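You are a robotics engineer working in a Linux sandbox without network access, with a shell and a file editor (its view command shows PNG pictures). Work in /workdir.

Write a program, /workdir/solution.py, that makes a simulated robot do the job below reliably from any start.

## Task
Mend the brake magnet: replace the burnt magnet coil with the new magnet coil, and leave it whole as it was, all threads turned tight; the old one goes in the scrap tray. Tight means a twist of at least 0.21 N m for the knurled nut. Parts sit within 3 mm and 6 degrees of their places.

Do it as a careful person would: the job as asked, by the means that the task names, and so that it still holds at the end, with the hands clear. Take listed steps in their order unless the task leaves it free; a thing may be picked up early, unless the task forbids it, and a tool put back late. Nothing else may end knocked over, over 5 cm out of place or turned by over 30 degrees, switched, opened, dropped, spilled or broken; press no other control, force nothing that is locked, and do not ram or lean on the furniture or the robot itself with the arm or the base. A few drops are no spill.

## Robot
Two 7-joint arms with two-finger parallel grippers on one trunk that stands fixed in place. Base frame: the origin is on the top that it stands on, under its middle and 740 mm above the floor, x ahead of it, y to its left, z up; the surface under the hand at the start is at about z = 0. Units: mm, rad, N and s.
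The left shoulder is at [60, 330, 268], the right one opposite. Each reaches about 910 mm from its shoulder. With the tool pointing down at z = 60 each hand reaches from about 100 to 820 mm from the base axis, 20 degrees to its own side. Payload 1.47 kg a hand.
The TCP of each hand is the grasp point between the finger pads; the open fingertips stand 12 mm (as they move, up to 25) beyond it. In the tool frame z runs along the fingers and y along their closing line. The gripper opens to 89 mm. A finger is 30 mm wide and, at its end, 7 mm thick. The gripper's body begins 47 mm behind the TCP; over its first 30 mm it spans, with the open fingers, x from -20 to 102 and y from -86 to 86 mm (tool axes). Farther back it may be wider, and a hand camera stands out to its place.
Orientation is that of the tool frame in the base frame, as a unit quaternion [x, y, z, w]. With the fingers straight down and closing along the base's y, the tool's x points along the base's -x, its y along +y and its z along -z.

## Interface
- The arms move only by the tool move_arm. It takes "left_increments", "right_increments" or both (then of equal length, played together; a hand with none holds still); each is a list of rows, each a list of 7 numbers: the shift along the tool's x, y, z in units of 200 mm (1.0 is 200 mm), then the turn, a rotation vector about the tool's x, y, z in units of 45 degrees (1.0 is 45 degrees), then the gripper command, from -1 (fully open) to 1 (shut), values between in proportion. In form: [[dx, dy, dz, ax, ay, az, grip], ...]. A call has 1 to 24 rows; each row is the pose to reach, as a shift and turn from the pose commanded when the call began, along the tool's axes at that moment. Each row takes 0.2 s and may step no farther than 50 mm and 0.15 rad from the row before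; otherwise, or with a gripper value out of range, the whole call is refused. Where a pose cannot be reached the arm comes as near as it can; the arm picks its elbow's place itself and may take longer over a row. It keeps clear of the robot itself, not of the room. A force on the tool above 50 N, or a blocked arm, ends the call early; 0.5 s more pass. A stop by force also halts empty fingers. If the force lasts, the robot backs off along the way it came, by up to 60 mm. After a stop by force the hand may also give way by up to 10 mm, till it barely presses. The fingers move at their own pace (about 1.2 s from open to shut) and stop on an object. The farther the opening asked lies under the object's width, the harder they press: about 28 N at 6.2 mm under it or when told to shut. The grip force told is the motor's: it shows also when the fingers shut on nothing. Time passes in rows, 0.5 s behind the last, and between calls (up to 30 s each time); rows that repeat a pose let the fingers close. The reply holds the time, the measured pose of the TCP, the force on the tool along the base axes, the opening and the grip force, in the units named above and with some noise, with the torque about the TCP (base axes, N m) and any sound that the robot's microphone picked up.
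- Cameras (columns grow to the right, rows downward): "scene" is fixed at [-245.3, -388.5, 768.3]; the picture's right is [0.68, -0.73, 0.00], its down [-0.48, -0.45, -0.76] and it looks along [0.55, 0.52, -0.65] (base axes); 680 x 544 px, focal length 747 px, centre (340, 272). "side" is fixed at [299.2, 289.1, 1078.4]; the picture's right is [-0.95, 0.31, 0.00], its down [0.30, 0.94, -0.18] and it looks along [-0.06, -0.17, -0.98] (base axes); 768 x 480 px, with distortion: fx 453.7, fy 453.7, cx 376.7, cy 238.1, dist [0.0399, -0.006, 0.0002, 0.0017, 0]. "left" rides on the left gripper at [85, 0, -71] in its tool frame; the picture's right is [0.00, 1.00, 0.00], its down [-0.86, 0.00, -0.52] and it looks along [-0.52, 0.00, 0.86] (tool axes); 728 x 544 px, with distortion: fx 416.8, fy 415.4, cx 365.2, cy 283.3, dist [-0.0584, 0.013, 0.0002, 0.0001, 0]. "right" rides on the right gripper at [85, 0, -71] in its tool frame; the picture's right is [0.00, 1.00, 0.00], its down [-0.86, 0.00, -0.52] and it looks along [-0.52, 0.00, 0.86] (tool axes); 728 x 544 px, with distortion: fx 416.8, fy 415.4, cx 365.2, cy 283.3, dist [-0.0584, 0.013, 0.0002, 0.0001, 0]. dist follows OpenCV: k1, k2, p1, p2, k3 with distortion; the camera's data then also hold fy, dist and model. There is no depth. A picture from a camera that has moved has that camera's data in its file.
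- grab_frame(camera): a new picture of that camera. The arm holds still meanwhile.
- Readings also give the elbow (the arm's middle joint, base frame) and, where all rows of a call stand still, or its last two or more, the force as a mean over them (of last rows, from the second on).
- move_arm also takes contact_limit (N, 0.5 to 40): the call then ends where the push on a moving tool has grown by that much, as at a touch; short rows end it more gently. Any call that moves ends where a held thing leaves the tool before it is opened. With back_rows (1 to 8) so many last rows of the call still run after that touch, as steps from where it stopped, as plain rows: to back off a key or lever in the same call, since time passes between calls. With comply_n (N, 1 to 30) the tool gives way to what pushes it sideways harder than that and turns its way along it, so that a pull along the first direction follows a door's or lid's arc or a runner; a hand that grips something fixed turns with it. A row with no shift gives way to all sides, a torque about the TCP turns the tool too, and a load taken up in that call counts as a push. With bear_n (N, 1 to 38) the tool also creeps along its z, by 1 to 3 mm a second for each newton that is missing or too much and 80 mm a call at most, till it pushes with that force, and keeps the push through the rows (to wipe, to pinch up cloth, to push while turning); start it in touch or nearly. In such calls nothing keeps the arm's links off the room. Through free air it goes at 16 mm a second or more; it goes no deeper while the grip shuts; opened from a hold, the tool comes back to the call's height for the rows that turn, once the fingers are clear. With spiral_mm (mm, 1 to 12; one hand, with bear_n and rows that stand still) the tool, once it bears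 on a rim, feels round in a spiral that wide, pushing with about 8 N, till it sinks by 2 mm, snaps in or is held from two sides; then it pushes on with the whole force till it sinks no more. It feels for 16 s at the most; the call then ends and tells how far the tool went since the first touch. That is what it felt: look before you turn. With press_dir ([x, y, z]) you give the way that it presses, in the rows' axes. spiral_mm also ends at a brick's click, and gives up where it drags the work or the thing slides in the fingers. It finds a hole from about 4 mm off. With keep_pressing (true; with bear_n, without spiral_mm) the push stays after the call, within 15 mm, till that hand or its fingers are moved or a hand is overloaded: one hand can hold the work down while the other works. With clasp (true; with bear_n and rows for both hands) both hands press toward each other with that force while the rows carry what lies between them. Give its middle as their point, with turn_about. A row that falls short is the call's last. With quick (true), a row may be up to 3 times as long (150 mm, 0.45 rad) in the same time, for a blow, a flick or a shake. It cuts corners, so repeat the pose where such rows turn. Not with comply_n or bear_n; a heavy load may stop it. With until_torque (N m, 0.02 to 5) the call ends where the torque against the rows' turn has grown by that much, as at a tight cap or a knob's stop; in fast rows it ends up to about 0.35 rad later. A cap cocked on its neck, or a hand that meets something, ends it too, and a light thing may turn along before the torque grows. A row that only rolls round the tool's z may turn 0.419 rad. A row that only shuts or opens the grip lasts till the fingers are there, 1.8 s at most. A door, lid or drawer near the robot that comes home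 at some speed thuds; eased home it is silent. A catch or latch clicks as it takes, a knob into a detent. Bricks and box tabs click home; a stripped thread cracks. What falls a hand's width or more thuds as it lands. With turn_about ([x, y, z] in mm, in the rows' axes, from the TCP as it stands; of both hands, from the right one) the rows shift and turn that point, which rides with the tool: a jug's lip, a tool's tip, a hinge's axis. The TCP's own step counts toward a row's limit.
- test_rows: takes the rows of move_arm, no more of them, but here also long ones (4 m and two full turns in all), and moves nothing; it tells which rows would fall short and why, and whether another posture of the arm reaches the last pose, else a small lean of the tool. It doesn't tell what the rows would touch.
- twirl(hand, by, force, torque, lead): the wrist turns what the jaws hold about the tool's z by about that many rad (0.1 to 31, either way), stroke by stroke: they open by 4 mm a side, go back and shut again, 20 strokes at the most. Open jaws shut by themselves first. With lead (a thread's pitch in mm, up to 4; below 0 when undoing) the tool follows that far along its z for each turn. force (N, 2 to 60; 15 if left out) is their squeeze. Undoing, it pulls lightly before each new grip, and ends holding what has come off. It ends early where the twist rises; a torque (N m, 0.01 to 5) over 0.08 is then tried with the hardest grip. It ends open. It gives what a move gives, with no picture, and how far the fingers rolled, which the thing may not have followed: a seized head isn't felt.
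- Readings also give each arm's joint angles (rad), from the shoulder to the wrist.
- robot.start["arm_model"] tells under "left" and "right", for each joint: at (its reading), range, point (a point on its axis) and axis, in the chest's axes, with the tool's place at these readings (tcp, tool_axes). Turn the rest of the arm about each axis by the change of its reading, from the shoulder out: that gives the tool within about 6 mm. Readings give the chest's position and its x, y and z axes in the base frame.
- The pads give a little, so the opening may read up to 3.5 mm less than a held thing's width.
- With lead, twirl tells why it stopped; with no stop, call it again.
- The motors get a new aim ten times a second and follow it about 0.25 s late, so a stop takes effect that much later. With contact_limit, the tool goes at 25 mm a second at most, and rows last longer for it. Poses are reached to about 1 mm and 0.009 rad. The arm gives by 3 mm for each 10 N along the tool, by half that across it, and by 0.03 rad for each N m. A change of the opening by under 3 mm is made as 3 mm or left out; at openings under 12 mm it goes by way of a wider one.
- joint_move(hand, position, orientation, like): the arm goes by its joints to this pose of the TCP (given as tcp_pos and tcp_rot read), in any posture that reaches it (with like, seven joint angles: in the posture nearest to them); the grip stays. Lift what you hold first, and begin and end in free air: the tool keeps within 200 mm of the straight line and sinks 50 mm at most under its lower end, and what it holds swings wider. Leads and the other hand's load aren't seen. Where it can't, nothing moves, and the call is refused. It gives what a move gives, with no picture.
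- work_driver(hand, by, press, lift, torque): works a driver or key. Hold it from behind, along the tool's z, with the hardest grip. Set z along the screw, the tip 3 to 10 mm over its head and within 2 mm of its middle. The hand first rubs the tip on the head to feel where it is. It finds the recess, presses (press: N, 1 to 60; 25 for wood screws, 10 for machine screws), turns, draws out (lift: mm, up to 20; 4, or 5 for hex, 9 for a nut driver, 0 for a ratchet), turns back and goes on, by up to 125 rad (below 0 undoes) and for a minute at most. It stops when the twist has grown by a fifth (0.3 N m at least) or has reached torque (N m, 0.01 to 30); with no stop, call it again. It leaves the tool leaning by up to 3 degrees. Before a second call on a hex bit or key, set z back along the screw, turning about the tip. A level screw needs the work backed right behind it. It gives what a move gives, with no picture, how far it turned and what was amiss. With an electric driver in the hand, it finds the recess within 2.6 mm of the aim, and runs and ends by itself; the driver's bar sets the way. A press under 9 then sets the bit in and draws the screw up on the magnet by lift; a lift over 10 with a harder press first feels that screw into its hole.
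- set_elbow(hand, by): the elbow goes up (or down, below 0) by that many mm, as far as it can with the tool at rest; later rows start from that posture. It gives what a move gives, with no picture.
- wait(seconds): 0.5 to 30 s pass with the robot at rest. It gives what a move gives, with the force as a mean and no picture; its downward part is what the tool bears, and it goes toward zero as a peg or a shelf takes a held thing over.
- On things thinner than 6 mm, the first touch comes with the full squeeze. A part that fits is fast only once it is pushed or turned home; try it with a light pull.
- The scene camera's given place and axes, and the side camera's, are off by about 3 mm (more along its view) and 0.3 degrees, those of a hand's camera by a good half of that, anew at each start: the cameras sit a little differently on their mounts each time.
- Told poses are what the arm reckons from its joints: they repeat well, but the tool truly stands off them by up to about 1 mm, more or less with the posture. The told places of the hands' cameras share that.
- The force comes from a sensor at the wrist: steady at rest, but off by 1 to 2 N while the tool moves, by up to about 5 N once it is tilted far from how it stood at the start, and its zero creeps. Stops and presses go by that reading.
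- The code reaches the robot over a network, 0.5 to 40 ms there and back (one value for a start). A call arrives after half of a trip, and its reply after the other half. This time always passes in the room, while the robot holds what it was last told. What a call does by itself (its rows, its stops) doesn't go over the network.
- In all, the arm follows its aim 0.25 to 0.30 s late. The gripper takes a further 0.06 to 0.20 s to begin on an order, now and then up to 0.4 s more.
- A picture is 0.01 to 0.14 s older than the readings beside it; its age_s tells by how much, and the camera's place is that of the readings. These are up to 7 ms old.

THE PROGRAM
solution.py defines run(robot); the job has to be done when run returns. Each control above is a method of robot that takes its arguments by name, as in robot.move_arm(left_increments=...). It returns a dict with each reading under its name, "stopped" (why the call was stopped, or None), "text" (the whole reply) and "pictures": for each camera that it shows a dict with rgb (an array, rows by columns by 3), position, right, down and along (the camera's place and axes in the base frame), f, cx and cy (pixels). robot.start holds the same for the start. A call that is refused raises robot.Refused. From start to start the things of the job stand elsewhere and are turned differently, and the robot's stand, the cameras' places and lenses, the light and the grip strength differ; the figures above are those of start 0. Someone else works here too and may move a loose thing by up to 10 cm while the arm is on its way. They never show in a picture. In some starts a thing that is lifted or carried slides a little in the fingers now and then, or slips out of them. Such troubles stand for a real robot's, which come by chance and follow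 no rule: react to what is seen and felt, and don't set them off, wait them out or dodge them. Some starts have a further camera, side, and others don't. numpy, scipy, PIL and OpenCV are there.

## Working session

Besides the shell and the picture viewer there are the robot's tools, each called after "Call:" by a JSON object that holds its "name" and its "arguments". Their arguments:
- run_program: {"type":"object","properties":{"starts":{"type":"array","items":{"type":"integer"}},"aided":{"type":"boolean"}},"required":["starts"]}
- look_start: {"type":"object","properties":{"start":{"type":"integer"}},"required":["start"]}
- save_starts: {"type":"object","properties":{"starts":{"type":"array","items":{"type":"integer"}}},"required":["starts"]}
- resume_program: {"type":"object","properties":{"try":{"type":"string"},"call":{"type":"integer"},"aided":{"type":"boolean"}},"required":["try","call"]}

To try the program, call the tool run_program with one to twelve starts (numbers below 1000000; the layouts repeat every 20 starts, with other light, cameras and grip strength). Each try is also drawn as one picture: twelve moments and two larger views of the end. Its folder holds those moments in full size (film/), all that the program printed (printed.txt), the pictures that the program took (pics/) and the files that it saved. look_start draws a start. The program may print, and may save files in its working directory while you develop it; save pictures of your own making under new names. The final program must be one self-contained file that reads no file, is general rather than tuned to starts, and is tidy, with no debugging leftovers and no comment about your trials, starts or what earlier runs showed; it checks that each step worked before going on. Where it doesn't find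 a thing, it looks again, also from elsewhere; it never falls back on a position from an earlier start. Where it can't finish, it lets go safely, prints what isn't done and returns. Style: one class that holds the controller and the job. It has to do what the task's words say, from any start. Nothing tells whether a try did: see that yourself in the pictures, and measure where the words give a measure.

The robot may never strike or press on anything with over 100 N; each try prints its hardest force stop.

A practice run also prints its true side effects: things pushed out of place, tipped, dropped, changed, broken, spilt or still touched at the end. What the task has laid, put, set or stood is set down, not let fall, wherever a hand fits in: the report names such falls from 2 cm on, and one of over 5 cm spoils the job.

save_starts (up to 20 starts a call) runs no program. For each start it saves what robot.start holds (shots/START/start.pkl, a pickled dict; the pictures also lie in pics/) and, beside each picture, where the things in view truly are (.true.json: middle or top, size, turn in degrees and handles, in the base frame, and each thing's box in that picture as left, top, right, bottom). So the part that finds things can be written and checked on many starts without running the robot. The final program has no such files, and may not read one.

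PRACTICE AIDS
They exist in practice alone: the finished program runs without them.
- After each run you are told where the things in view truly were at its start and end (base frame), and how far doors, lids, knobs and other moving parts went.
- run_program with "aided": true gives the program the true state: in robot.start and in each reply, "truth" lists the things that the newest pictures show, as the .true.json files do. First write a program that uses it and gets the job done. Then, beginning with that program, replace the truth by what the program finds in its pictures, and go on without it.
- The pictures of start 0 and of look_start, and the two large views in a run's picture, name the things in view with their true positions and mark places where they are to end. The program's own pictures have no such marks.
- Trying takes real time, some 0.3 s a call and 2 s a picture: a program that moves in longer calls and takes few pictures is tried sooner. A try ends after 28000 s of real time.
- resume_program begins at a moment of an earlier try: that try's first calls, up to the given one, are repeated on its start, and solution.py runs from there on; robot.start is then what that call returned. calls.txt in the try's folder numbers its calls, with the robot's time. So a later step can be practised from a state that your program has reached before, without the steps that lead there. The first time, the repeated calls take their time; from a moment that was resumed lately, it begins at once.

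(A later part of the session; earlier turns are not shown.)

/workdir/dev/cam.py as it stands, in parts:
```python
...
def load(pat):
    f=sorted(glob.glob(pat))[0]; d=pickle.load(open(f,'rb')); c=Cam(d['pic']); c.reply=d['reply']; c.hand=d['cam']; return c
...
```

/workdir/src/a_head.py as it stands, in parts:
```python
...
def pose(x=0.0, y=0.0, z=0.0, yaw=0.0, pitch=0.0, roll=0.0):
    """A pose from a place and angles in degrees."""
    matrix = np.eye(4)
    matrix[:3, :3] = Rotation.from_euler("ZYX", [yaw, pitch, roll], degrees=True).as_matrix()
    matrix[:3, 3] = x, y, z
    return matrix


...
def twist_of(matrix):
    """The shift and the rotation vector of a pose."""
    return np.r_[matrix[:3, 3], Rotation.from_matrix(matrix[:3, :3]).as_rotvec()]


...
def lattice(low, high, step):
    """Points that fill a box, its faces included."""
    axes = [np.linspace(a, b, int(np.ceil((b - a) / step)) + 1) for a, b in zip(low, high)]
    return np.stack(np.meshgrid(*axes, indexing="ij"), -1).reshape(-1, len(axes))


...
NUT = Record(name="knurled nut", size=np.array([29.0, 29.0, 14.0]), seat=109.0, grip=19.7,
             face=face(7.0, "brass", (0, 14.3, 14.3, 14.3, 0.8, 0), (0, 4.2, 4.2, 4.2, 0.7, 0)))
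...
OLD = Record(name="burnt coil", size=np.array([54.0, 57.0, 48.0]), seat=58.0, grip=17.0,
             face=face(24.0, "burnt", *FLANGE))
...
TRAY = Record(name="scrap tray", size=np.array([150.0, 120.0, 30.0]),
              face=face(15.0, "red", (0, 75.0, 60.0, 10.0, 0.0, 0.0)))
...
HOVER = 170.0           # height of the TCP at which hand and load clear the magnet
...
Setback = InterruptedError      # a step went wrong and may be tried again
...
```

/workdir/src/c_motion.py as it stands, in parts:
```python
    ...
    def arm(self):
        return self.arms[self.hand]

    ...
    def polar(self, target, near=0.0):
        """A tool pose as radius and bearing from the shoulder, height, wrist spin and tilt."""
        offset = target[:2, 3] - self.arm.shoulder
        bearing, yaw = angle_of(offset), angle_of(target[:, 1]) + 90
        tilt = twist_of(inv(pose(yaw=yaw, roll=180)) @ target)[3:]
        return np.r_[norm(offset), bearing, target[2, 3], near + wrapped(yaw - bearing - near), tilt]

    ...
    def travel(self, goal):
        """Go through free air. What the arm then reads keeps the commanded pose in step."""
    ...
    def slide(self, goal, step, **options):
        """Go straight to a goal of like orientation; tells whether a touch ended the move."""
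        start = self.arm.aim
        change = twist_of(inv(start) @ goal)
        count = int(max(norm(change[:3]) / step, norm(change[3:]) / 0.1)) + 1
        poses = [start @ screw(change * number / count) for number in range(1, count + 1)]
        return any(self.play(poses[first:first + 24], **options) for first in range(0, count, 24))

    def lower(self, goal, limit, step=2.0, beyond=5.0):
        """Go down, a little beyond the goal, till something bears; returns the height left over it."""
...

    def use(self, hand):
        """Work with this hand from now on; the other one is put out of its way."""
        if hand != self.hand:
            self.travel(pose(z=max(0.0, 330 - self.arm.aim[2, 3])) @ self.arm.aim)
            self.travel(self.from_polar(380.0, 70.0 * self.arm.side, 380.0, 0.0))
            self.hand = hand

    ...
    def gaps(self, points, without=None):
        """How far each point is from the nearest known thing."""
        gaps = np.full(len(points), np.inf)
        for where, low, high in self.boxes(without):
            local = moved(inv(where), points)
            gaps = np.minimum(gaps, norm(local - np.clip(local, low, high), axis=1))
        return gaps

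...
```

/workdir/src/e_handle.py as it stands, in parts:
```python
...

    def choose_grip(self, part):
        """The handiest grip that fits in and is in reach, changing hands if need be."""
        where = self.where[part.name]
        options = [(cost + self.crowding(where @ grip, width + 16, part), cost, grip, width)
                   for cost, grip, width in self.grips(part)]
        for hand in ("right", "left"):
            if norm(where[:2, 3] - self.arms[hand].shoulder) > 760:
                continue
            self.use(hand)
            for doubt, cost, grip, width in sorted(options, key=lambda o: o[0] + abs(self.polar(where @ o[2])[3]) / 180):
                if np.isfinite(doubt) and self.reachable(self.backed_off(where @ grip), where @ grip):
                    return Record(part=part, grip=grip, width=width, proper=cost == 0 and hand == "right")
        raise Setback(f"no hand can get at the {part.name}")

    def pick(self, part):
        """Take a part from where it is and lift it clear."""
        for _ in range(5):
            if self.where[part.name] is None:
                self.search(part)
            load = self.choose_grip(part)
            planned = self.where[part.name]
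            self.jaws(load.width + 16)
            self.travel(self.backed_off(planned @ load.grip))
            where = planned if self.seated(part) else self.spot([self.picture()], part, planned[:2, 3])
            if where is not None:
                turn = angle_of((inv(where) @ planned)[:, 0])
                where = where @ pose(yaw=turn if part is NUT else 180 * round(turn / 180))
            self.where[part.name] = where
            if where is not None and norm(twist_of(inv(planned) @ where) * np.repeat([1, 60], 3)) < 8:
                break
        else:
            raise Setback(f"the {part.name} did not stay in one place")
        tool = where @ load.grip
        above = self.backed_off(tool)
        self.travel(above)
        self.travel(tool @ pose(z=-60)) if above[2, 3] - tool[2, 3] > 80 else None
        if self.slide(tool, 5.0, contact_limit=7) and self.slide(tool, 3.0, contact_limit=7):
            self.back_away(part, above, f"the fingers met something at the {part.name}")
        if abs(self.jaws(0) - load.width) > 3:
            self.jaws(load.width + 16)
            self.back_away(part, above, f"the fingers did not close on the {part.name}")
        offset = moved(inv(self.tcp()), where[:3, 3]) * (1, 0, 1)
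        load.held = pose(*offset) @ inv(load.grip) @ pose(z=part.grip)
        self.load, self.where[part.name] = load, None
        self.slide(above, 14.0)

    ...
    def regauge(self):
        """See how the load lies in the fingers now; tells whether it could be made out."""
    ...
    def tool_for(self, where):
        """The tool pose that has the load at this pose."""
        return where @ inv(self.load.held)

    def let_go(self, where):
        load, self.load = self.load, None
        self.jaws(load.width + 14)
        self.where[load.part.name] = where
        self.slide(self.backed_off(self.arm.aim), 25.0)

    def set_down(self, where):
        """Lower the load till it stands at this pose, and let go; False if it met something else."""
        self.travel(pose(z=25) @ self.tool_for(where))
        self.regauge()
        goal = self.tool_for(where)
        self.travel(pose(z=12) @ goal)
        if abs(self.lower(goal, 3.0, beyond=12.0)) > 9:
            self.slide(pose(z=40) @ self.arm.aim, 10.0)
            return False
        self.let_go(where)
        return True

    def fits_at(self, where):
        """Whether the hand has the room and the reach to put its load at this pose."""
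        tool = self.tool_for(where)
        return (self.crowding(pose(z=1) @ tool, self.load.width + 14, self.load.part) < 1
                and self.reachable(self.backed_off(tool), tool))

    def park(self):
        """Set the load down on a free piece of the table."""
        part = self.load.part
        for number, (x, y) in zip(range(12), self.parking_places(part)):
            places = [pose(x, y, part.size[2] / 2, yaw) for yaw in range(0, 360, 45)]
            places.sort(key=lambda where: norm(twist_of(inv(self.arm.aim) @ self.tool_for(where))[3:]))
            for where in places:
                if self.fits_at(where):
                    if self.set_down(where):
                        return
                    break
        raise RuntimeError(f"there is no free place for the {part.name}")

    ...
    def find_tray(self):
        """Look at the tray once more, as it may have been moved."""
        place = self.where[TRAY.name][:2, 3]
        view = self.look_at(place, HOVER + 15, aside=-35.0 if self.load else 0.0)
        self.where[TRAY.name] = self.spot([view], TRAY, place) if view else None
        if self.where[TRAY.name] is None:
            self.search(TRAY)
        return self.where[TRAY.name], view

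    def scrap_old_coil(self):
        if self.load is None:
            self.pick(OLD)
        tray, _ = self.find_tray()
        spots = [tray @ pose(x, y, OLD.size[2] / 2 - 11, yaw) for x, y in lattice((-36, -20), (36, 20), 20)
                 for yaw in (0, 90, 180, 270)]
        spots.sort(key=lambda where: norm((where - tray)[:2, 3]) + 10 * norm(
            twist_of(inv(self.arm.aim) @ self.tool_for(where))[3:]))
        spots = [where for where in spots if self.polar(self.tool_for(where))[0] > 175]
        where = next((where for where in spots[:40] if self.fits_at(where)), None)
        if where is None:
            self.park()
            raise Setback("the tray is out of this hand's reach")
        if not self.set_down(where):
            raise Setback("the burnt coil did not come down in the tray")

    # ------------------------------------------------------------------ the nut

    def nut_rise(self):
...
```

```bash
        for _ in range(int(max(rise, 0) / (PITCH * STROKE / 360)) + 4):
            self.take_nut(1, rise)
            if self.play(self.rolls(1, 8, PITCH), until_torque=0.15) and rise < 2.0:
                break
            rise -= PITCH * STROKE / 360
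        twist = self.tighten()
        self.jaws(NUT.size[0] + 11)
        self.slide(self.backed_off(self.arm.aim), 20.0)
        if twist < TIGHT or not self.is_home(NUT):
            raise Setback(f"the nut is not down tight (twist {twist:.2f} N m)")
        print(f"the nut took a twist of {twist:.2f} N m")

    def tighten(self):
        """Turn the seated nut on with the full grip; returns the greatest steady twist it took."""
        twist = 0.0
        for _ in range(3):
            self.jaws(NUT.size[0] + 11)
            idle = self.reading("wrist_torque")[2]
            self.take_nut(1, 0.0)
            poses = self.rolls(1, 24)
            self.play(poses[:17], until_torque=0.45)
            for _ in range(10):
                twist = max(twist, self.reading("wrist_torque")[2] - idle)
                if twist > 1.3 * TIGHT:
                    return twist
                self.play([self.arm.aim @ pose(yaw=4)])
        return twist

    # ------------------------------------------------------------------ the job

    def attempt(self, step):
        """Do a step, taking it up again after each setback."""
        for _ in range(8):
            try:
                return step()
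            except Setback as setback:
                print(f"trying again: {setback}")
                self.stand_clear()
        raise RuntimeError("it went wrong too often")

    def stand_clear(self):
        if self.load is None:
            self.jaws(min(self.reading("width") + 14, OPEN))
        if self.arm.aim[2, 3] < HOVER:
            self.slide(pose(z=HOVER - self.arm.aim[2, 3]) @ self.arm.aim, 15.0)

    def run(self):
        steps = [("find the magnet, the new coil and the tray", self.find_everything),
                 ("take the nut off", self.unscrew_nut),
                 ("take the keeper bar off", lambda: self.put_aside(BAR)),
                 ("put the burnt coil in the scrap tray", self.scrap_old_coil),
                 ("put the new coil on the core", lambda: self.put_on(NEW)),
                 ("put the keeper bar back", lambda: self.put_on(BAR)),
                 ("screw the nut on tight", self.screw_nut_on)]
        try:
            while steps:
                self.attempt(steps[0][1])
                print(f"done: {steps.pop(0)[0]}")
        except (RuntimeError, Setback, self.robot.Refused) as trouble:
            print(f"stopped: {trouble}\nnot done: " + "; ".join(name for name, _ in steps))
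        try:
            if self.load:
                self.park()
            self.stand_clear()
            self.travel(pose(z=300 - self.arm.aim[2, 3]) @ self.arm.aim)
        except (RuntimeError, Setback, self.robot.Refused) as trouble:
            print(f"could not draw the hand back: {trouble}")


def run(robot):
    MagnetRepair(robot).run()
E
cat > dev/trace.py <<'E'


class _Trace:
    def __init__(s, r):
        s.r = r; s.start = r.start; s.Refused = r.Refused; s.n = 0; s.pic = 0
        np.set_printoptions(precision=2, suppress=True, linewidth=250)
    def __getattr__(s, name):
        import sys
        def f(**k):
            fr = sys._getframe(1); st = []
            while fr and len(st) < 5:
                if fr.f_code.co_name[0] != '<' and fr.f_code.co_name not in ('play', 'attempt', 'run'): st.append(fr.f_code.co_name)
                if fr.f_code.co_name == 'attempt': break
                fr = fr.f_back
            st = '<'.join(st); s.n += 1
            r = getattr(s.r, name)(**k)
            h = 'left' if 'left_increments' in k else 'right'
            if name == 'move_arm':
                R = Rotation.from_quat(r[h + '_tcp_rot']).as_matrix()
                extra = [l for l in r['text'].split('\n') if not l.startswith(('time_s', 'left_', 'right_', 'chest', 'left joints allow', 'right joints allow'))]
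                print(f"  .{s.n} {r['time_s']:.0f}s {h[0]} {st} n{len(k[h + '_increments'])} p={r[h + '_tcp_pos']} yaw={angle_of(R[:, 1]) + 90:.1f} F={r[h + '_contact_force']} Tz={r[h + '_wrist_torque'][2]} w={r[h + '_width']} g={r[h + '_grasp_force']}", *[e[:170] for e in extra])
            elif name == 'test_rows':
                if 'short' in r['text']: print(f"  .{s.n} test {st} {r['text'][:200]}")
            else:
                s.pic += 1; print(f"  .{s.n} pic{s.pic} {k} {st}")
            return r
        return f


def run(robot):
    import time
    t = time.time(); m = MagnetRepair(_Trace(robot))
    try: m.run()
    finally:
        print('magnet', None if m.magnet is None else twist_of(m.magnet), 'cam', m.camera_error['right'] * np.repeat([1, 57.3], 3), 'real', time.time() - t)
E
cat > dev/mk.sh <<'E'
cd /workdir
cat src/a_head.py src/b_vision.py src/c_motion.py src/d_find.py src/e_handle.py > src/all.py
if [ "$1" = final ]; then grep -v '#DEV' src/all.py > solution.py; else cat src/all.py dev/trace.py $1 > solution.py; fi
python3 -c "import ast;ast.parse(open('solution.py').read())" && wc -l solution.py
E
sh dev/mk.sh
```

```text
1030 solution.py
```

Call:
{"name": "run_program", "arguments": {"starts": [0]}}

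```text
start 0: the program crashed; ended at 24 s after 21 calls; force stops 0; side effects: none; picture: runs/012_start0/film.png
truly, at the start (base frame, mm): magnet coil middle [334.0, 75.0, 24.0], turned 144.0 degrees; keeper bar middle [245.0, 100.0, 94.0], turned -90.0 degrees; knurled nut middle [245.0, 100.0, 109.0], turned -90.0 degrees; burnt magnet coil middle [245.0, 100.0, 58.0], turned -90.0 degrees; scrap tray top [250.0, -150.0, 4.0], turned -90.0 degrees; leaflet middle [621.0, 258.0, 133.0], turned -90.0 degrees; scrap tray middle [250.0, -150.0, 15.0], turned -90.0 degrees; brake motor middle [598.0, -270.0, 82.0], turned -82.0 degrees
truly, at the end (base frame, mm): magnet coil middle [334.0, 75.0, 24.0], turned 144.0 degrees; keeper bar middle [245.0, 100.0, 94.0], turned -90.0 degrees; knurled nut middle [245.0, 100.0, 109.0], turned -90.0 degrees; burnt magnet coil middle [245.0, 100.0, 58.0], turned -90.0 degrees; scrap tray top [250.0, -150.0, 4.0], turned -90.0 degrees; scrap tray middle [250.0, -150.0, 15.0], turned -90.0 degrees; end shield middle [325.0, -380.0, 12.0], turned 4.0 degrees
hing n5 p=[249.8, -0.1, 329.4] yaw=189.9 F=[-0.2, 0.3, -0.1] Tz=0.0 w=88.8 g=0.1
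  .7 pic1 {'camera': 'right'} picture<survey<find_everything
  .9 12s r travel<survey<find_everything n5 p=[239.5, 191.1, 330.7] yaw=212.0 F=[-0.1, 0.2, 0.4] Tz=0.0 w=88.8 g=0.0
  .10 pic2 {'camera': 'right'} picture<survey<find_everything
  .12 16s r travel<survey<find_everything n16 p=[270.3, 199.6, 329.6] yaw=89.8 F=[-0.1, 0.0, -0.3] Tz=0.0 w=88.8 g=0.0
  .13 pic3 {'camera': 'right'} picture<survey<find_everything
  .15 20s r travel<survey<find_everything n17 p=[260.0, 129.8, 330.0] yaw=-40.0 F=[-0.1, 0.1, -0.1] Tz=0.01 w=88.8 g=0.1
  .16 pic4 {'camera': 'right'} picture<survey<find_everything
  .18 24s r travel<survey<find_everything n17 p=[270.1, -110.4, 330.1] yaw=90.0 F=[-0.1, 0.0, -0.1] Tz=0.0 w=88.8 g=0.1
  .19 pic5 {'camera': 'right'} picture<survey<find_everything
  .20 pic6 {'camera': 'scene'} picture<survey<find_everything
  .21 pic7 {'camera': 'side'} picture<survey<find_everything
magnet None cam [0. 0. 0. 0. 0. 0.] real 59.364999532699585
Traceback (most recent call last):
  File "solution.py", line 1028, in run
    try: m.run()
         ~~~~~^^
  File "solution.py", line 981, in run
    self.attempt(steps[0][1])
    ~~~~~~~~~~~~^^^^^^^^^^^^^
  File "solution.py", line 959, in attempt
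    return step()
  File "solution.py", line 555, in find_everything
    any(self.gauge_magnet(guess[:2, 3]) for guess in guesses)
    ~~~^^^^^^^^^^^^^^^^^^^^^^^^^^^^^^^^^^^^^^^^^^^^^^^^^^^^^^
  File "solution.py", line 555, in <genexpr>
    any(self.gauge_magnet(guess[:2, 3]) for guess in guesses)
        ~~~~~~~~~~~~~~~~~^^^^^^^^^^^^^^
  File "solution.py", line 565, in gauge_magnet
    view = self.look_at(place, 230.0)
  File "solution.py", line 502, in look_at
    if self.crowding(tool, self.arm.opening, None) < 3 and self.reachable(tool):
       ~~~~~~~~~~~~~^^^^^^^^^^^^^^^^^^^^^^^^^^^^^^
  File "solution.py", line 452, in crowding
    gap = self.gaps(points, part).min()
ValueError: zero-size array to reduction operation minimum which has no identity
```

```bash
cd /workdir && cat > dev/ed.py <<'E'
import glob
def sub(a,b,n=1):
    hit=0
    for f in sorted(glob.glob('/workdir/src/[a-e]_*.py')):
        s=open(f).read()
        if a in s:
            hit+=s.count(a); open(f,'w').write(s.replace(a,b))
    if hit!=n: print('!! hits',hit,'for',a[:70])
E
python3 - <<'E'
import sys; sys.path.insert(0,'/workdir/dev')
from ed import sub
sub("gap = self.gaps(points, part).min()\n        if gap < 2.0 or points[:, 2].min() < 0.0:","gap = self.gaps(points, part).min(initial=np.inf)\n        if gap < 2.0 or np.any(points[:, 2] < 0.0):")
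sub("        self.travel(tool @ pose(z=-60)) if above[2, 3] - tool[2, 3] > 80 else None\n","")
sub("load.held = pose(*offset) @ inv(load.grip) @ pose(z=part.grip)","load.held = pose(*offset) @ (pose(roll=180) if part is NUT else inv(load.grip) @ pose(z=part.grip))")
sub("self.travel(pose(z=max(0.0, 330 - self.arm.aim[2, 3])) @ self.arm.aim)","self.rise_to(330.0)")
sub('''    def use(self, hand):''','''    def rise_to(self, height):
        if self.arm.aim[2, 3] < height:
            self.slide(pose(z=height - self.arm.aim[2, 3]) @ self.arm.aim, 20.0)

    def use(self, hand):''')
sub('''        if self.arm.aim[2, 3] < HOVER:
            self.slide(pose(z=HOVER - self.arm.aim[2, 3]) @ self.arm.aim, 15.0)
''','''        self.rise_to(HOVER)
''')
sub("self.travel(pose(z=300 - self.arm.aim[2, 3]) @ self.arm.aim)","self.rise_to(300.0)")
sub('''        self.travel(pose(z=25) @ self.tool_for(where))
        self.regauge()
        goal = self.tool_for(where)
        self.travel(pose(z=12) @ goal)
        if abs(self.lower(goal, 3.0, beyond=12.0)) > 9:
''','''        self.travel(pose(z=55) @ self.tool_for(where))
        self.regauge()
        goal = self.tool_for(where)
        self.travel(pose(z=55) @ goal)
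        if self.lower(pose(z=10) @ goal, 4.0, step=5.0, beyond=0.0) > 3 or abs(self.lower(goal, 3.0, beyond=12.0)) > 9:
''')
sub("def choose_grip(self, part):","def choose_grip(self, part, hands):")
sub('''        for hand in ("right", "left"):
            if norm(where[:2, 3]''','''        for hand in hands:
            if norm(where[:2, 3]''')
sub("def pick(self, part):",'def pick(self, part, hands=("right", "left")):')
sub("load = self.choose_grip(part)\n","load = self.choose_grip(part, hands)\n")
s=open('/workdir/src/e_handle.py').read()
i=s.index("    def scrap_old_coil"); j=s.index("    # ------------------------------------------------------------------ the nut")
s=s[:i]+'''    def scrap_old_coil(self):
        """Stand the burnt coil in the tray. Where the right hand can't reach in, the left takes over."""
        for hands in ("right", "left"), ("left",):
            if self.load is None:
                self.pick(OLD, hands)
            tray = self.find_tray()
            spots = [tray @ pose(x, y, OLD.size[2] / 2 - 11, yaw) for x, y in lattice((-36, -18), (36, 18), 18)
                     for yaw in (0, 90, 180, 270)]
            spots.sort(key=lambda where: norm((where - tray)[:2, 3]) + 20 * self.turn_to(where))
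            spots = [where for where in spots if self.polar(self.tool_for(where))[0] > 180]
            where = next((where for where in spots[:30] if self.fits_at(where)), None)
            if where is None:
                self.park()
            elif self.set_down(where):
                return
        raise Setback("the burnt coil did not get into the tray")

'''+s[j:]
open('/workdir/src/e_handle.py','w').write(s)
sub("return self.where[TRAY.name], view","return self.where[TRAY.name]")
sub('''            places.sort(key=lambda where: norm(twist_of(inv(self.arm.aim) @ self.tool_for(where))[3:]))
            for where in places:''','''            for where in sorted(places, key=self.turn_to):''')
sub('''    def let_go(self, where):''','''    def turn_to(self, where):
        """How far the hand has to turn to have the load at this pose, in rad."""
        return norm(twist_of(inv(self.arm.aim) @ self.tool_for(where))[3:])

    def let_go(self, where):''')
E
sh dev/mk.sh
```

```text
1036 solution.py
```

Call:
{"name": "run_program", "arguments": {"starts": [0]}}

```text
start 0: the program ran to its end; ended at 426 s after 228 calls; force stops 0; side effects: none; picture: runs/013_start0/film.png
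truly, at the start (base frame, mm): magnet coil middle [334.0, 75.0, 24.0], turned 144.0 degrees; keeper bar middle [245.0, 100.0, 94.0], turned -90.0 degrees; knurled nut middle [245.0, 100.0, 109.0], turned -90.0 degrees; burnt magnet coil middle [245.0, 100.0, 58.0], turned -90.0 degrees; scrap tray top [250.0, -150.0, 4.0], turned -90.0 degrees; leaflet middle [621.0, 258.0, 133.0], turned -90.0 degrees; scrap tray middle [250.0, -150.0, 15.0], turned -90.0 degrees; brake motor middle [598.0, -270.0, 82.0], turned -82.0 degrees
truly, at the end (base frame, mm): magnet coil middle [246.0, 100.0, 58.0], turned -90.0 degrees; keeper bar middle [246.0, 100.0, 94.0], turned -90.0 degrees; knurled nut middle [245.0, 100.0, 109.0], turned 138.0 degrees; burnt magnet coil middle [251.0, -150.0, 28.0], turned -90.0 degrees; scrap tray top [250.0, -150.0, 4.0], turned -90.0 degrees; scrap tray middle [250.0, -150.0, 15.0], turned -90.0 degrees
.2 g=27.8
  .210 390s r screw_nut_on n8 p=[245.7, 99.4, 128.6] yaw=-32.0 F=[4.4, 0.3, 0.0] Tz=0.03 w=28.8 g=27.7
  .211 394s r take_nut<screw_nut_on n10 p=[243.8, 100.7, 129.1] yaw=145.8 F=[1.3, 1.9, 0.2] Tz=-0.02 w=28.8 g=28.1
  .212 396s r screw_nut_on n8 p=[246.0, 99.3, 128.3] yaw=-32.2 F=[5.2, 1.5, 0.2] Tz=0.01 w=28.8 g=27.7
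  .213 401s r take_nut<screw_nut_on n10 p=[243.8, 100.8, 128.1] yaw=146.0 F=[1.6, 3.1, -0.1] Tz=-0.02 w=28.8 g=27.7
  .214 403s r screw_nut_on n8 p=[246.1, 99.4, 127.3] yaw=-32.0 F=[4.3, 1.1, -0.1] Tz=0.02 w=28.8 g=27.7
  .215 407s r take_nut<screw_nut_on n10 p=[243.8, 100.8, 127.4] yaw=145.7 F=[1.7, 2.0, 0.2] Tz=0.0 w=28.8 g=28.0
  .216 408s r screw_nut_on n8 p=[244.8, 100.6, 127.1] yaw=104.5 F=[0.5, -0.9, 0.8] Tz=-0.07 w=28.8 g=27.6 stopped in row 4 (right hand): the torque grew by the amount asked; the commanded pose is now the measured one
  .217 410s r jaws<tighten<screw_nut_on n1 p=[244.8, 100.6, 127.0] yaw=104.5 F=[0.2, 0.1, -0.1] Tz=0.0 w=39.9 g=0.2
  .218 410s r jaws<take_nut<tighten<screw_nut_on n1 p=[244.9, 100.6, 127.0] yaw=104.5 F=[0.2, 0.3, 0.0] Tz=0.0 w=39.9 g=0.1
  .219 412s r travel_round<take_nut<tighten<screw_nut_on n6 p=[244.0, 100.6, 127.5] yaw=145.7 F=[0.2, 0.3, 0.2] Tz=0.01 w=39.9 g=0.2
  .220 413s r jaws<take_nut<tighten<screw_nut_on n1 p=[244.0, 100.7, 127.6] yaw=145.6 F=[-0.6, -0.9, 2.4] Tz=-0.02 w=28.8 g=28.0
  .221 420s r tighten<screw_nut_on n17 p=[244.1, 99.7, 127.6] yaw=19.7 F=[1.9, -1.8, 0.7] Tz=0.18 w=28.8 g=27.5
  .222 420s r tighten<screw_nut_on n1 p=[244.5, 99.9, 127.5] yaw=15.5 F=[2.2, -2.1, 0.3] Tz=0.19 w=28.8 g=27.9
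  .223 421s r tighten<screw_nut_on n1 p=[244.1, 99.8, 127.5] yaw=12.0 F=[2.1, -1.6, 0.1] Tz=0.29 w=28.8 g=28.0
  .224 422s r jaws<screw_nut_on n1 p=[244.2, 100.8, 127.4] yaw=11.4 F=[-0.1, 0.2, 0.1] Tz=0.01 w=39.9 g=0.1
  .225 423s r slide<screw_nut_on n3 p=[244.1, 100.6, 170.2] yaw=11.5 F=[0.3, 0.2, 0.3] Tz=0.02 w=39.9 g=0.0
  .226 pic28 {'camera': 'right'} picture<is_home<screw_nut_on
   home knurled nut [ 0.37 -0.18  1.04  0.02  0.02  0.  ]
the nut took a twist of 0.29 N m
done: screw the nut on tight
  .227 424s r jaws<stand_clear<_run_code<_run_module_as_main n1 p=[244.1, 100.8, 170.4] yaw=11.5 F=[0.1, 0.3, 0.0] Tz=0.01 w=54.0 g=0.1
  .228 426s r slide<rise_to<_run_code<_run_module_as_main n7 p=[244.8, 99.9, 300.0] yaw=11.4 F=[-0.1, 0.3, 0.0] Tz=0.01 w=54.0 g=0.1
magnet [244.26  99.95  -1.27   0.     0.     1.57] cam [-1.22 -0.15  0.55  0.06  0.26  0.19] real 495.7944450378418
```

```bash
cd /workdir && cat > dev/lg.sh <<'E'
# compact log
sed -e 's/stopped in row \([0-9]*\) ([a-z]* hand): /STOP\1 /' -e 's/; the commanded pose.*//' -e 's/the force on the tool changed by as much as was asked/touch/' -e "s/{'camera': '\([a-z]*\)'}/\1/" -e 's/, /,/g' -e 's/ g=[0-9.]*//' $1/printed.txt | cut -c1-${2:-190}
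E
sh dev/lg.sh runs/013_start0 | grep -v "r unscrew_nut n8\|take_nut<unscrew_nut n10\|r screw_nut_on n8\|take_nut<screw_nut_on n10" | sed -n '15,175p' | sed -e 's/<find_everything//; s/<unscrew_nut//; s/<put_aside//; s/<scrap_old_coil//; s/<put_on//; s/<screw_nut_on//;s/<bring_over_stud//' | cut -c1-160
```

```text
  .20 pic6 scene picture<survey
  .21 pic7 side picture<survey
  .23 50s r travel<look_at<gauge_magnet n7 p=[244.0,99.8,229.6] yaw=110.4 F=[-0.2,-0.1,-0.2] Tz=0.01 w=88.8
  .24 pic8 right picture<look_at<gauge_magnet
  .26 52s r travel<gauge_magnet n6 p=[244.2,99.4,159.6] yaw=145.9 F=[-0.1,0.3,0.0] Tz=0.0 w=88.8
  .27 pic9 right picture<gauge_magnet
  .28 55s r travel<gauge_magnet n14 p=[244.3,99.3,159.7] yaw=56.6 F=[0.1,-0.3,0.1] Tz=0.0 w=88.8
  .29 pic10 right picture<gauge_magnet
  .30 59s r travel<gauge_magnet n14 p=[244.4,99.3,160.1] yaw=-32.4 F=[-0.1,0.4,-0.1] Tz=0.0 w=88.8
  .31 pic11 right picture<gauge_magnet
done: find the magnet,the new coil and the tray
  .32 60s r travel n1 p=[244.1,100.3,169.8] yaw=-32.3 F=[-0.1,0.2,0.1] Tz=-0.01 w=88.8
  .33 pic12 right picture<nut_rise
   rise 0.452239143314344 0.8985295443430085
  .34 62s r jaws<take_nut n1 p=[244.3,100.2,170.3] yaw=-32.3 F=[0.2,-0.1,-0.1] Tz=0.01 w=39.7
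  .35 62s r travel<take_nut n1 p=[245.2,100.3,148.4] yaw=-32.3 F=[0.2,0.4,-0.4] Tz=0.01 w=39.7
  .36 64s r slide<lower<take_nut n6 p=[243.9,99.8,128.4] yaw=-32.2 F=[0.2,0.1,-0.2] Tz=0.01 w=39.7
  .37 65s r jaws<take_nut n1 p=[244.3,100.4,128.8] yaw=-32.3 F=[1.5,2.3,0.3] Tz=0.02 w=28.8
  .53 113s r thread_holds n3 p=[245.6,99.5,132.4] yaw=146.0 F=[5.5,4.8,-8.2] Tz=0.01 w=29.2
   pull -0.4 -8.2 0.0
  .54 114s r thread_holds n1 p=[245.6,99.5,132.4] yaw=146.0 F=[3.6,-0.2,0.0] Tz=0.01 w=29.2
  .57 121s r thread_holds n3 p=[245.5,99.7,133.9] yaw=146.0 F=[5.1,3.3,-6.7] Tz=-0.02 w=29.2
   pull 1.2 -6.7 0.0
  .58 122s r thread_holds n1 p=[245.5,99.7,133.9] yaw=146.0 F=[4.0,0.2,0.0] Tz=-0.01 w=29.2
  .61 129s r thread_holds n3 p=[245.4,99.6,134.0] yaw=146.2 F=[5.7,4.7,-8.5] Tz=-0.02 w=29.2
   pull -0.1 -8.5 0.0
  .62 130s r thread_holds n1 p=[245.4,99.6,134.0] yaw=146.2 F=[4.1,0.7,-0.3] Tz=-0.01 w=29.2
  .65 137s r thread_holds n3 p=[245.2,99.9,134.6] yaw=146.0 F=[5.3,4.7,-8.3] Tz=-0.01 w=28.8
   pull -0.2 -8.3 0.09999999999999432
  .66 138s r thread_holds n1 p=[245.3,99.9,134.6] yaw=146.0 F=[3.6,0.7,-0.3] Tz=0.01 w=28.8
  .69 145s r thread_holds n3 p=[245.6,99.3,135.8] yaw=145.9 F=[5.2,3.6,-6.8] Tz=-0.02 w=28.8
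   pull 1.8 -6.8 0.0
  .70 146s r thread_holds n1 p=[245.6,99.3,135.8] yaw=145.9 F=[4.0,0.4,0.0] Tz=0.0 w=28.8
  .73 154s r thread_holds n3 p=[244.3,100.7,139.7] yaw=146.0 F=[0.8,0.0,0.2] Tz=0.0 w=28.8
   pull 0.1 0.2 4.399999999999977
  .74 155s r slide n4 p=[244.1,100.0,169.8] yaw=146.0 F=[0.1,0.1,-1.1] Tz=0.0 w=28.8
  .76 157s r travel<set_down<park n9 p=[369.7,189.8,81.8] yaw=135.3 F=[0.0,0.2,-0.5] Tz=0.0 w=28.8
  .77 pic13 right picture<regauge<set_down<park
   regauge knurled nut [ 0.64 -0.6  -0.   -0.   -0.    0.  ] 0.63
  .78 158s r travel<set_down<park n1 p=[371.3,190.2,81.3] yaw=134.8 F=[0.1,0.2,-0.7] Tz=0.0 w=28.8
  .79 160s r slide<lower<set_down<park n9 p=[370.4,190.0,36.9] yaw=134.8 F=[0.0,0.2,-0.9] Tz=0.01 w=28.8
  .80 162s r slide<lower<set_down<park n11 p=[370.2,190.3,25.9] yaw=134.8 F=[0.3,0.5,0.0] Tz=0.01 w=28.8 STOP7 touch
  .81 163s r jaws<let_go<set_down<park n1 p=[370.2,190.3,25.8] yaw=134.8 F=[0.2,0.3,-0.2] Tz=0.01 w=42.8
  .82 165s r slide<let_go<set_down<park n6 p=[370.7,190.2,169.3] yaw=134.8 F=[0.1,-0.1,-0.5] Tz=0.0 w=42.8
done: take the nut off
  .84 166s r jaws<pick n1 p=[370.7,189.3,170.3] yaw=134.8 F=[-0.1,0.2,0.0] Tz=0.0 w=50.0
  .85 168s r travel<pick n6 p=[243.8,99.6,169.7] yaw=89.9 F=[0.3,0.3,-0.2] Tz=0.01 w=50.0
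  .86 169s r travel<pick n1 p=[244.1,100.1,170.0] yaw=90.0 F=[0.2,0.4,-0.1] Tz=0.01 w=50.0
  .87 172s r slide<pick n12 p=[244.7,99.5,111.2] yaw=90.0 F=[0.3,0.4,0.0] Tz=0.01 w=50.0
  .88 173s r jaws<pick n1 p=[244.9,99.6,111.3] yaw=90.0 F=[0.4,0.2,0.1] Tz=0.0 w=34.0
  .89 174s r slide<pick n5 p=[244.7,99.9,170.4] yaw=90.0 F=[0.1,0.4,-4.2] Tz=0.0 w=34.0
  .91 177s r travel<set_down<park n12 p=[440.1,-30.4,82.4] yaw=90.0 F=[0.0,0.3,-4.4] Tz=0.0 w=34.0
  .92 pic14 right picture<regauge<set_down<park
   regauge keeper bar [ 3.98 -1.07  2.52 -0.    0.03 -0.  ] 0.64
  .93 179s r travel<set_down<park n1 p=[441.4,-33.5,84.5] yaw=90.0 F=[0.0,0.3,-4.5] Tz=0.01 w=34.0
  .94 181s r slide<lower<set_down<park n10 p=[440.9,-33.8,39.2] yaw=90.0 F=[0.0,0.2,-4.2] Tz=0.0 w=34.0
  .95 183s r slide<lower<set_down<park n12 p=[440.9,-34.2,26.5] yaw=90.0 F=[0.2,0.1,-4.2] Tz=0.01 w=34.0 STOP8 touch
  .96 184s r jaws<let_go<set_down<park n1 p=[440.9,-34.1,27.1] yaw=90.1 F=[0.1,0.2,0.0] Tz=0.0 w=47.7
  .97 186s r slide<let_go<set_down<park n6 p=[440.6,-29.6,171.2] yaw=90.2 F=[0.2,0.5,0.2] Tz=-0.01 w=47.7
done: take the keeper bar off
  .99 188s r jaws<pick n1 p=[440.6,-29.8,170.5] yaw=90.2 F=[0.2,0.3,-0.5] Tz=0.0 w=72.9
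  .100 189s r travel<pick n6 p=[244.5,100.4,169.9] yaw=89.8 F=[0.3,0.1,0.0] Tz=-0.01 w=72.9
  .101 190s r travel<pick n1 p=[244.2,100.5,169.9] yaw=89.8 F=[0.2,0.2,-0.1] Tz=-0.01 w=72.9
  .102 195s r slide<pick n20 p=[243.8,99.7,73.4] yaw=90.0 F=[0.1,0.0,-0.1] Tz=0.0 w=72.9
  .103 196s r jaws<pick n1 p=[244.3,99.7,73.8] yaw=90.0 F=[0.3,-0.6,0.1] Tz=0.02 w=56.7
  .104 198s r slide<pick n7 p=[244.1,99.5,169.8] yaw=90.0 F=[0.0,0.4,-3.4] Tz=0.0 w=56.7
  .106 201s r travel<look_at<find_tray n11 p=[236.0,-179.2,185.3] yaw=67.4 F=[0.1,0.3,-3.7] Tz=0.0 w=56.7
  .107 pic15 right picture<look_at<find_tray
  .109 204s r travel<set_down n6 p=[249.8,-150.9,100.1] yaw=90.0 F=[0.1,0.3,-3.2] Tz=0.0 w=56.7
  .110 pic16 right picture<regauge<set_down
   regauge burnt coil [-0.37 -1.16 -0.   -0.   -0.   -0.  ] 0.78
  .111 205s r travel<set_down n1 p=[250.3,-150.0,100.0] yaw=89.9 F=[0.3,0.0,-3.7] Tz=0.0 w=56.7
  .112 207s r slide<lower<set_down n10 p=[250.6,-150.8,54.9] yaw=89.9 F=[0.0,0.3,-3.5] Tz=0.0 w=56.7
  .113 210s r slide<lower<set_down n12 p=[251.0,-150.4,44.0] yaw=89.9 F=[-0.2,0.2,-2.8] Tz=-0.01 w=56.7 STOP8 touch
  .114 211s r jaws<let_go<set_down n1 p=[251.1,-150.4,44.0] yaw=89.9 F=[0.1,0.2,-0.2] Tz=0.0 w=70.8
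  .115 212s r slide<let_go<set_down n6 p=[250.6,-150.4,170.1] yaw=89.8 F=[0.2,0.2,-0.2] Tz=0.01 w=70.8
done: put the burnt coil in the scrap tray
  .117 214s r jaws<pick<fetch n1 p=[250.8,-150.3,170.0] yaw=89.8 F=[0.3,0.5,-0.5] Tz=0.0 w=73.9
  .118 217s r travel<pick<fetch n16 p=[332.5,76.4,169.3] yaw=-35.7 F=[0.4,0.4,0.1] Tz=0.01 w=73.9
  .119 pic17 right picture<pick<fetch
  .120 218s r travel<pick<fetch n1 p=[333.5,74.7,169.6] yaw=-35.6 F=[0.1,0.4,0.0] Tz=0.0 w=73.5
  .121 224s r slide<pick<fetch n24 p=[333.8,74.1,50.9] yaw=-35.5 F=[0.1,0.2,-0.2] Tz=0.01 w=73.5
  .122 225s r slide<pick<fetch n2 p=[333.5,74.6,41.0] yaw=-35.6 F=[0.1,0.3,-0.1] Tz=0.01 w=73.9
  .123 226s r jaws<pick<fetch n1 p=[333.4,74.9,41.2] yaw=-36.0 F=[0.3,1.4,0.0] Tz=0.02 w=56.7
  .124 228s r slide<pick<fetch n10 p=[333.5,73.9,112.2] yaw=-36.1 F=[0.1,0.5,-0.2] Tz=0.0 w=12.4 STOP6 the held thing left the tool
trying again: the new coil slipped out of the fingers
  .125 229s r jaws<stand_clear n1 p=[333.5,74.0,112.3] yaw=-36.1 F=[0.3,0.6,-0.3] Tz=0.0 w=26.5
  .126 230s r slide<rise_to<stand_clear n3 p=[333.1,73.2,170.1] yaw=-36.1 F=[0.6,0.3,-0.3] Tz=-0.01 w=26.5
looking for the new coil
  .128 231s r travel<look_at<search<pick<fetch n3 p=[333.4,73.7,289.8] yaw=-36.0 F=[0.0,0.2,-0.6] Tz=0.0 w=26.5
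  .129 pic18 right picture<look_at<search<pick<fetch
  .131 235s r jaws<pick<fetch n1 p=[333.6,73.9,290.2] yaw=-36.0 F=[0.2,0.3,0.0] Tz=0.01 w=72.9
  .132 236s r travel<pick<fetch n3 p=[332.7,74.3,170.5] yaw=-35.1 F=[0.1,0.3,0.7] Tz=0.0 w=72.9
  .133 pic19 right picture<pick<fetch
  .134 238s r travel<pick<fetch n1 p=[332.6,74.1,170.3] yaw=-35.1 F=[0.1,0.2,0.0] Tz=0.0 w=72.9
  .135 243s r slide<pick<fetch n24 p=[333.6,74.3,51.0] yaw=-35.2 F=[0.2,0.0,0.1] Tz=0.01 w=72.9
  .136 244s r slide<pick<fetch n2 p=[332.9,74.0,41.1] yaw=-35.2 F=[0.3,0.3,-0.1] Tz=0.01 w=72.9
  .137 246s r jaws<pick<fetch n1 p=[333.3,74.5,41.6] yaw=-35.1 F=[-1.9,1.5,2.3] Tz=-0.02 w=56.7
  .138 248s r slide<pick<fetch n10 p=[333.7,73.6,170.7] yaw=-35.1 F=[0.2,0.1,-3.7] Tz=0.0 w=56.7
  .139 252s r travel n16 p=[244.3,99.1,170.0] yaw=89.9 F=[0.0,0.3,-3.6] Tz=0.0 w=56.7
  .140 pic20 right picture<regauge
   regauge new coil [-1.5  -1.01  2.21 -0.01 -0.01  0.  ] 0.82
  .141 253s r travel n2 p=[245.8,101.7,135.0] yaw=89.8 F=[0.2,0.1,-3.4] Tz=0.01 w=56.7
  .142 255s r slide<lower n22 p=[246.1,101.6,127.8] yaw=89.8 F=[0.3,-0.2,-2.8] Tz=-0.01 w=56.7 STOP5 touch
  .143 256s r slide<lower n19 p=[245.4,101.0,127.3] yaw=89.8 F=[-0.1,-1.1,-3.2] Tz=0.02 w=56.7 STOP3 touch
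  .144 260s r feel_in n3 p=[245.4,99.9,75.7] yaw=90.0 F=[0.4,-0.3,-2.7] Tz=0.0 w=56.7 the right tool went since the first touch: [-0.2,-0.7,-51.2] STOP3 it sank
  .145 262s r slide<lower n2 p=[245.5,100.2,75.7] yaw=90.0 F=[0.3,-0.1,-2.3] Tz=0.0 w=56.7 STOP2 touch
  .146 263s r jaws<let_go n1 p=[245.5,100.2,75.7] yaw=90.0 F=[0.0,0.0,0.1] Tz=0.01 w=70.8
  .147 264s r slide<let_go n4 p=[246.4,99.4,170.2] yaw=90.0 F=[0.2,0.0,0.0] Tz=0.0 w=70.8
  .148 pic21 right picture<is_home
   home new coil [ 0.82 -0.52  0.4   0.01  0.   -0.  ]
done: put the new coil on the core
  .150 265s r jaws<pick<fetch n1 p=[246.5,99.3,169.8] yaw=90.0 F=[0.1,-0.2,-0.3] Tz=0.0 w=49.6
  .151 267s r travel<pick<fetch n6 p=[440.4,-30.2,169.0] yaw=90.2 F=[0.0,-0.1,0.1] Tz=-0.01 w=50.0
  .152 pic22 right picture<pick<fetch
  .153 268s r travel<pick<fetch n1 p=[440.9,-34.6,168.9] yaw=90.0 F=[0.2,0.1,-0.4] Tz=0.0 w=49.6
  .154 274s r slide<pick<fetch n24 p=[440.3,-34.7,50.0] yaw=90.0 F=[0.4,0.0,0.1] Tz=0.01 w=49.6
  .155 275s r slide<pick<fetch n5 p=[440.8,-34.2,25.2] yaw=90.0 F=[0.1,0.1,0.1] Tz=0.0 w=49.6
  .156 276s r jaws<pick<fetch n1 p=[441.1,-34.3,25.3] yaw=90.0 F=[1.5,-0.3,-0.1] Tz=-0.06 w=34.0
  .157 279s r slide<pick<fetch n11 p=[440.6,-34.9,169.1] yaw=90.0 F=[0.2,0.1,-4.5] Tz=0.0 w=34.0
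  .158 281s r travel n9 p=[244.2,100.3,170.4] yaw=90.0 F=[0.2,0.1,-4.3] Tz=0.0 w=34.0
  .159 pic23 right picture<regauge
   regauge keeper bar [-0.44 -0.9   2.23 -0.   -0.02  0.  ] 0.73
  .160 283s r travel n1 p=[245.2,100.9,144.4] yaw=89.8 F=[0.3,0.2,-4.1] Tz=0.0 w=34.0
  .161 284s r slide<lower n13 p=[245.5,100.1,139.4] yaw=90.0 F=[0.2,0.2,-4.5] Tz=0.01 w=34.0 STOP4 touch
  .162 287s r slide<lower n11 p=[245.6,100.2,111.6] yaw=89.9 F=[0.1,0.5,-3.7] Tz=-0.01 w=34.0 STOP11 touch
  .163 288s r jaws<let_go n1 p=[245.6,100.2,111.6] yaw=89.9 F=[0.2,0.2,-0.3] Tz=-0.01 w=47.7
  .164 289s r slide<let_go n3 p=[245.3,99.1,170.2] yaw=90.0 F=[-0.1,-0.1,0.2] Tz=-0.01 w=47.7
  .165 pic24 right picture<is_home
   home keeper bar [ 0.7  -0.76  0.75 -0.02 -0.01  0.  ]
done: put the keeper bar back
  .167 291s r jaws<pick<fetch<start_nut n1 p=[245.5,99.3,170.3] yaw=90.0 F=[0.4,0.1,-0.2] Tz=-0.01 w=44.7
  .168 292s r travel<pick<fetch<start_nut n6 p=[370.4,190.1,170.1] yaw=45.0 F=[0.2,0.2,-0.1] Tz=0.0 w=44.7
  .169 pic25 right picture<pick<fetch<start_nut
  .170 293s r travel<pick<fetch<start_nut n1 p=[369.9,189.7,169.7] yaw=45.2 F=[0.3,0.3,0.0] Tz=0.01 w=44.7
  .171 299s r slide<pick<fetch<start_nut n24 p=[370.4,190.8,51.5] yaw=45.2 F=[0.3,0.4,-0.3] Tz=0.01 w=44.7
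  .172 300s r slide<pick<fetch<start_nut n5 p=[369.8,191.0,26.8] yaw=45.2 F=[0.5,-0.1,-0.1] Tz=0.0 w=44.7
  .173 302s r jaws<pick<fetch<start_nut n1 p=[369.9,190.8,26.8] yaw=45.2 F=[0.6,0.2,0.0] Tz=0.0 w=28.8
  .174 304s r slide<pick<fetch<start_nut n11 p=[369.8,190.6,170.1] yaw=45.2 F=[0.3,0.4,-0.8] Tz=0.0 w=28.8
  .175 307s r travel<start_nut n13 p=[244.2,99.4,170.1] yaw=145.7 F=[0.2,0.2,-0.8] Tz=0.0 w=28.8
  .176 pic26 right picture<regauge<start_nut
   regauge knurled nut [-2.27 -0.74  3.57 -0.   -0.06  0.  ] 0.8
  .177 308s r travel<start_nut n1 p=[244.0,100.9,148.0] yaw=145.6 F=[0.5,0.3,-0.7] Tz=0.02 w=28.8
  .178 310s r slide<lower<start_nut n5 p=[244.0,101.8,142.0] yaw=145.7 F=[0.7,0.1,-0.1] Tz=0.02 w=28.8 STOP5 touch
  .179 311s r slide<lower<start_nut n2 p=[243.9,101.8,142.0] yaw=145.7 F=[0.1,0.1,0.3] Tz=0.01 w=28.8 STOP2 touch
  .180 315s r feel_in<start_nut n3 p=[245.8,99.4,136.4] yaw=145.7 F=[0.4,1.0,0.3] Tz=0.02 w=28.8 the right tool went since the first touch: [1.8,-2.4,-5.6] STOP
   entered 5.208496339245244
  .181 320s r start_nut n24 p=[244.2,100.5,135.9] yaw=-32.7 F=[2.8,0.9,2.3] Tz=0.01 w=28.3
  .182 321s r start_nut n1 p=[244.2,100.5,135.9] yaw=-32.7 F=[2.9,0.6,2.4] Tz=0.02 w=28.3
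  .183 322s r thread_holds<start_nut n3 p=[244.1,100.5,135.9] yaw=-32.7 F=[4.4,4.9,-5.5] Tz=0.0 w=28.3
   pull 2.4 -5.5 0.0
  .184 323s r thread_holds<start_nut n1 p=[244.1,100.5,135.9] yaw=-32.7 F=[2.9,0.8,2.4] Tz=0.01 w=28.3
  .185 325s r jaws<start_nut n1 p=[244.2,100.5,135.8] yaw=-32.7 F=[0.1,0.3,-0.2] Tz=0.01 w=39.9
  .186 326s r slide<start_nut n2 p=[241.0,101.6,169.3] yaw=-32.7 F=[0.2,0.4,0.0] Tz=0.0 w=39.9
  .187 327s r travel n1 p=[242.4,99.8,168.6] yaw=-32.2 F=[0.3,0.2,0.0] Tz=-0.01 w=39.9
  .188 pic27 right picture<nut_rise
   rise 6.907323591858727 0.9020929562049275
  .189 328s r jaws<take_nut n1 p=[242.4,99.8,168.7] yaw=-32.2 F=[0.1,0.1,-0.1] Tz=-0.01 w=39.9
  .190 332s r travel<take_nut n20 p=[243.8,100.3,168.9] yaw=122.9 F=[-0.1,0.3,-0.2] Tz=0.01 w=39.9
  .191 333s r travel<take_nut n4 p=[243.4,100.3,153.5] yaw=146.2 F=[-0.1,0.4,0.1] Tz=0.01 w=39.9
  .192 335s r slide<lower<take_nut n5 p=[243.1,99.5,133.0] yaw=146.2 F=[0.1,0.3,0.1] Tz=0.0 w=39.9
```

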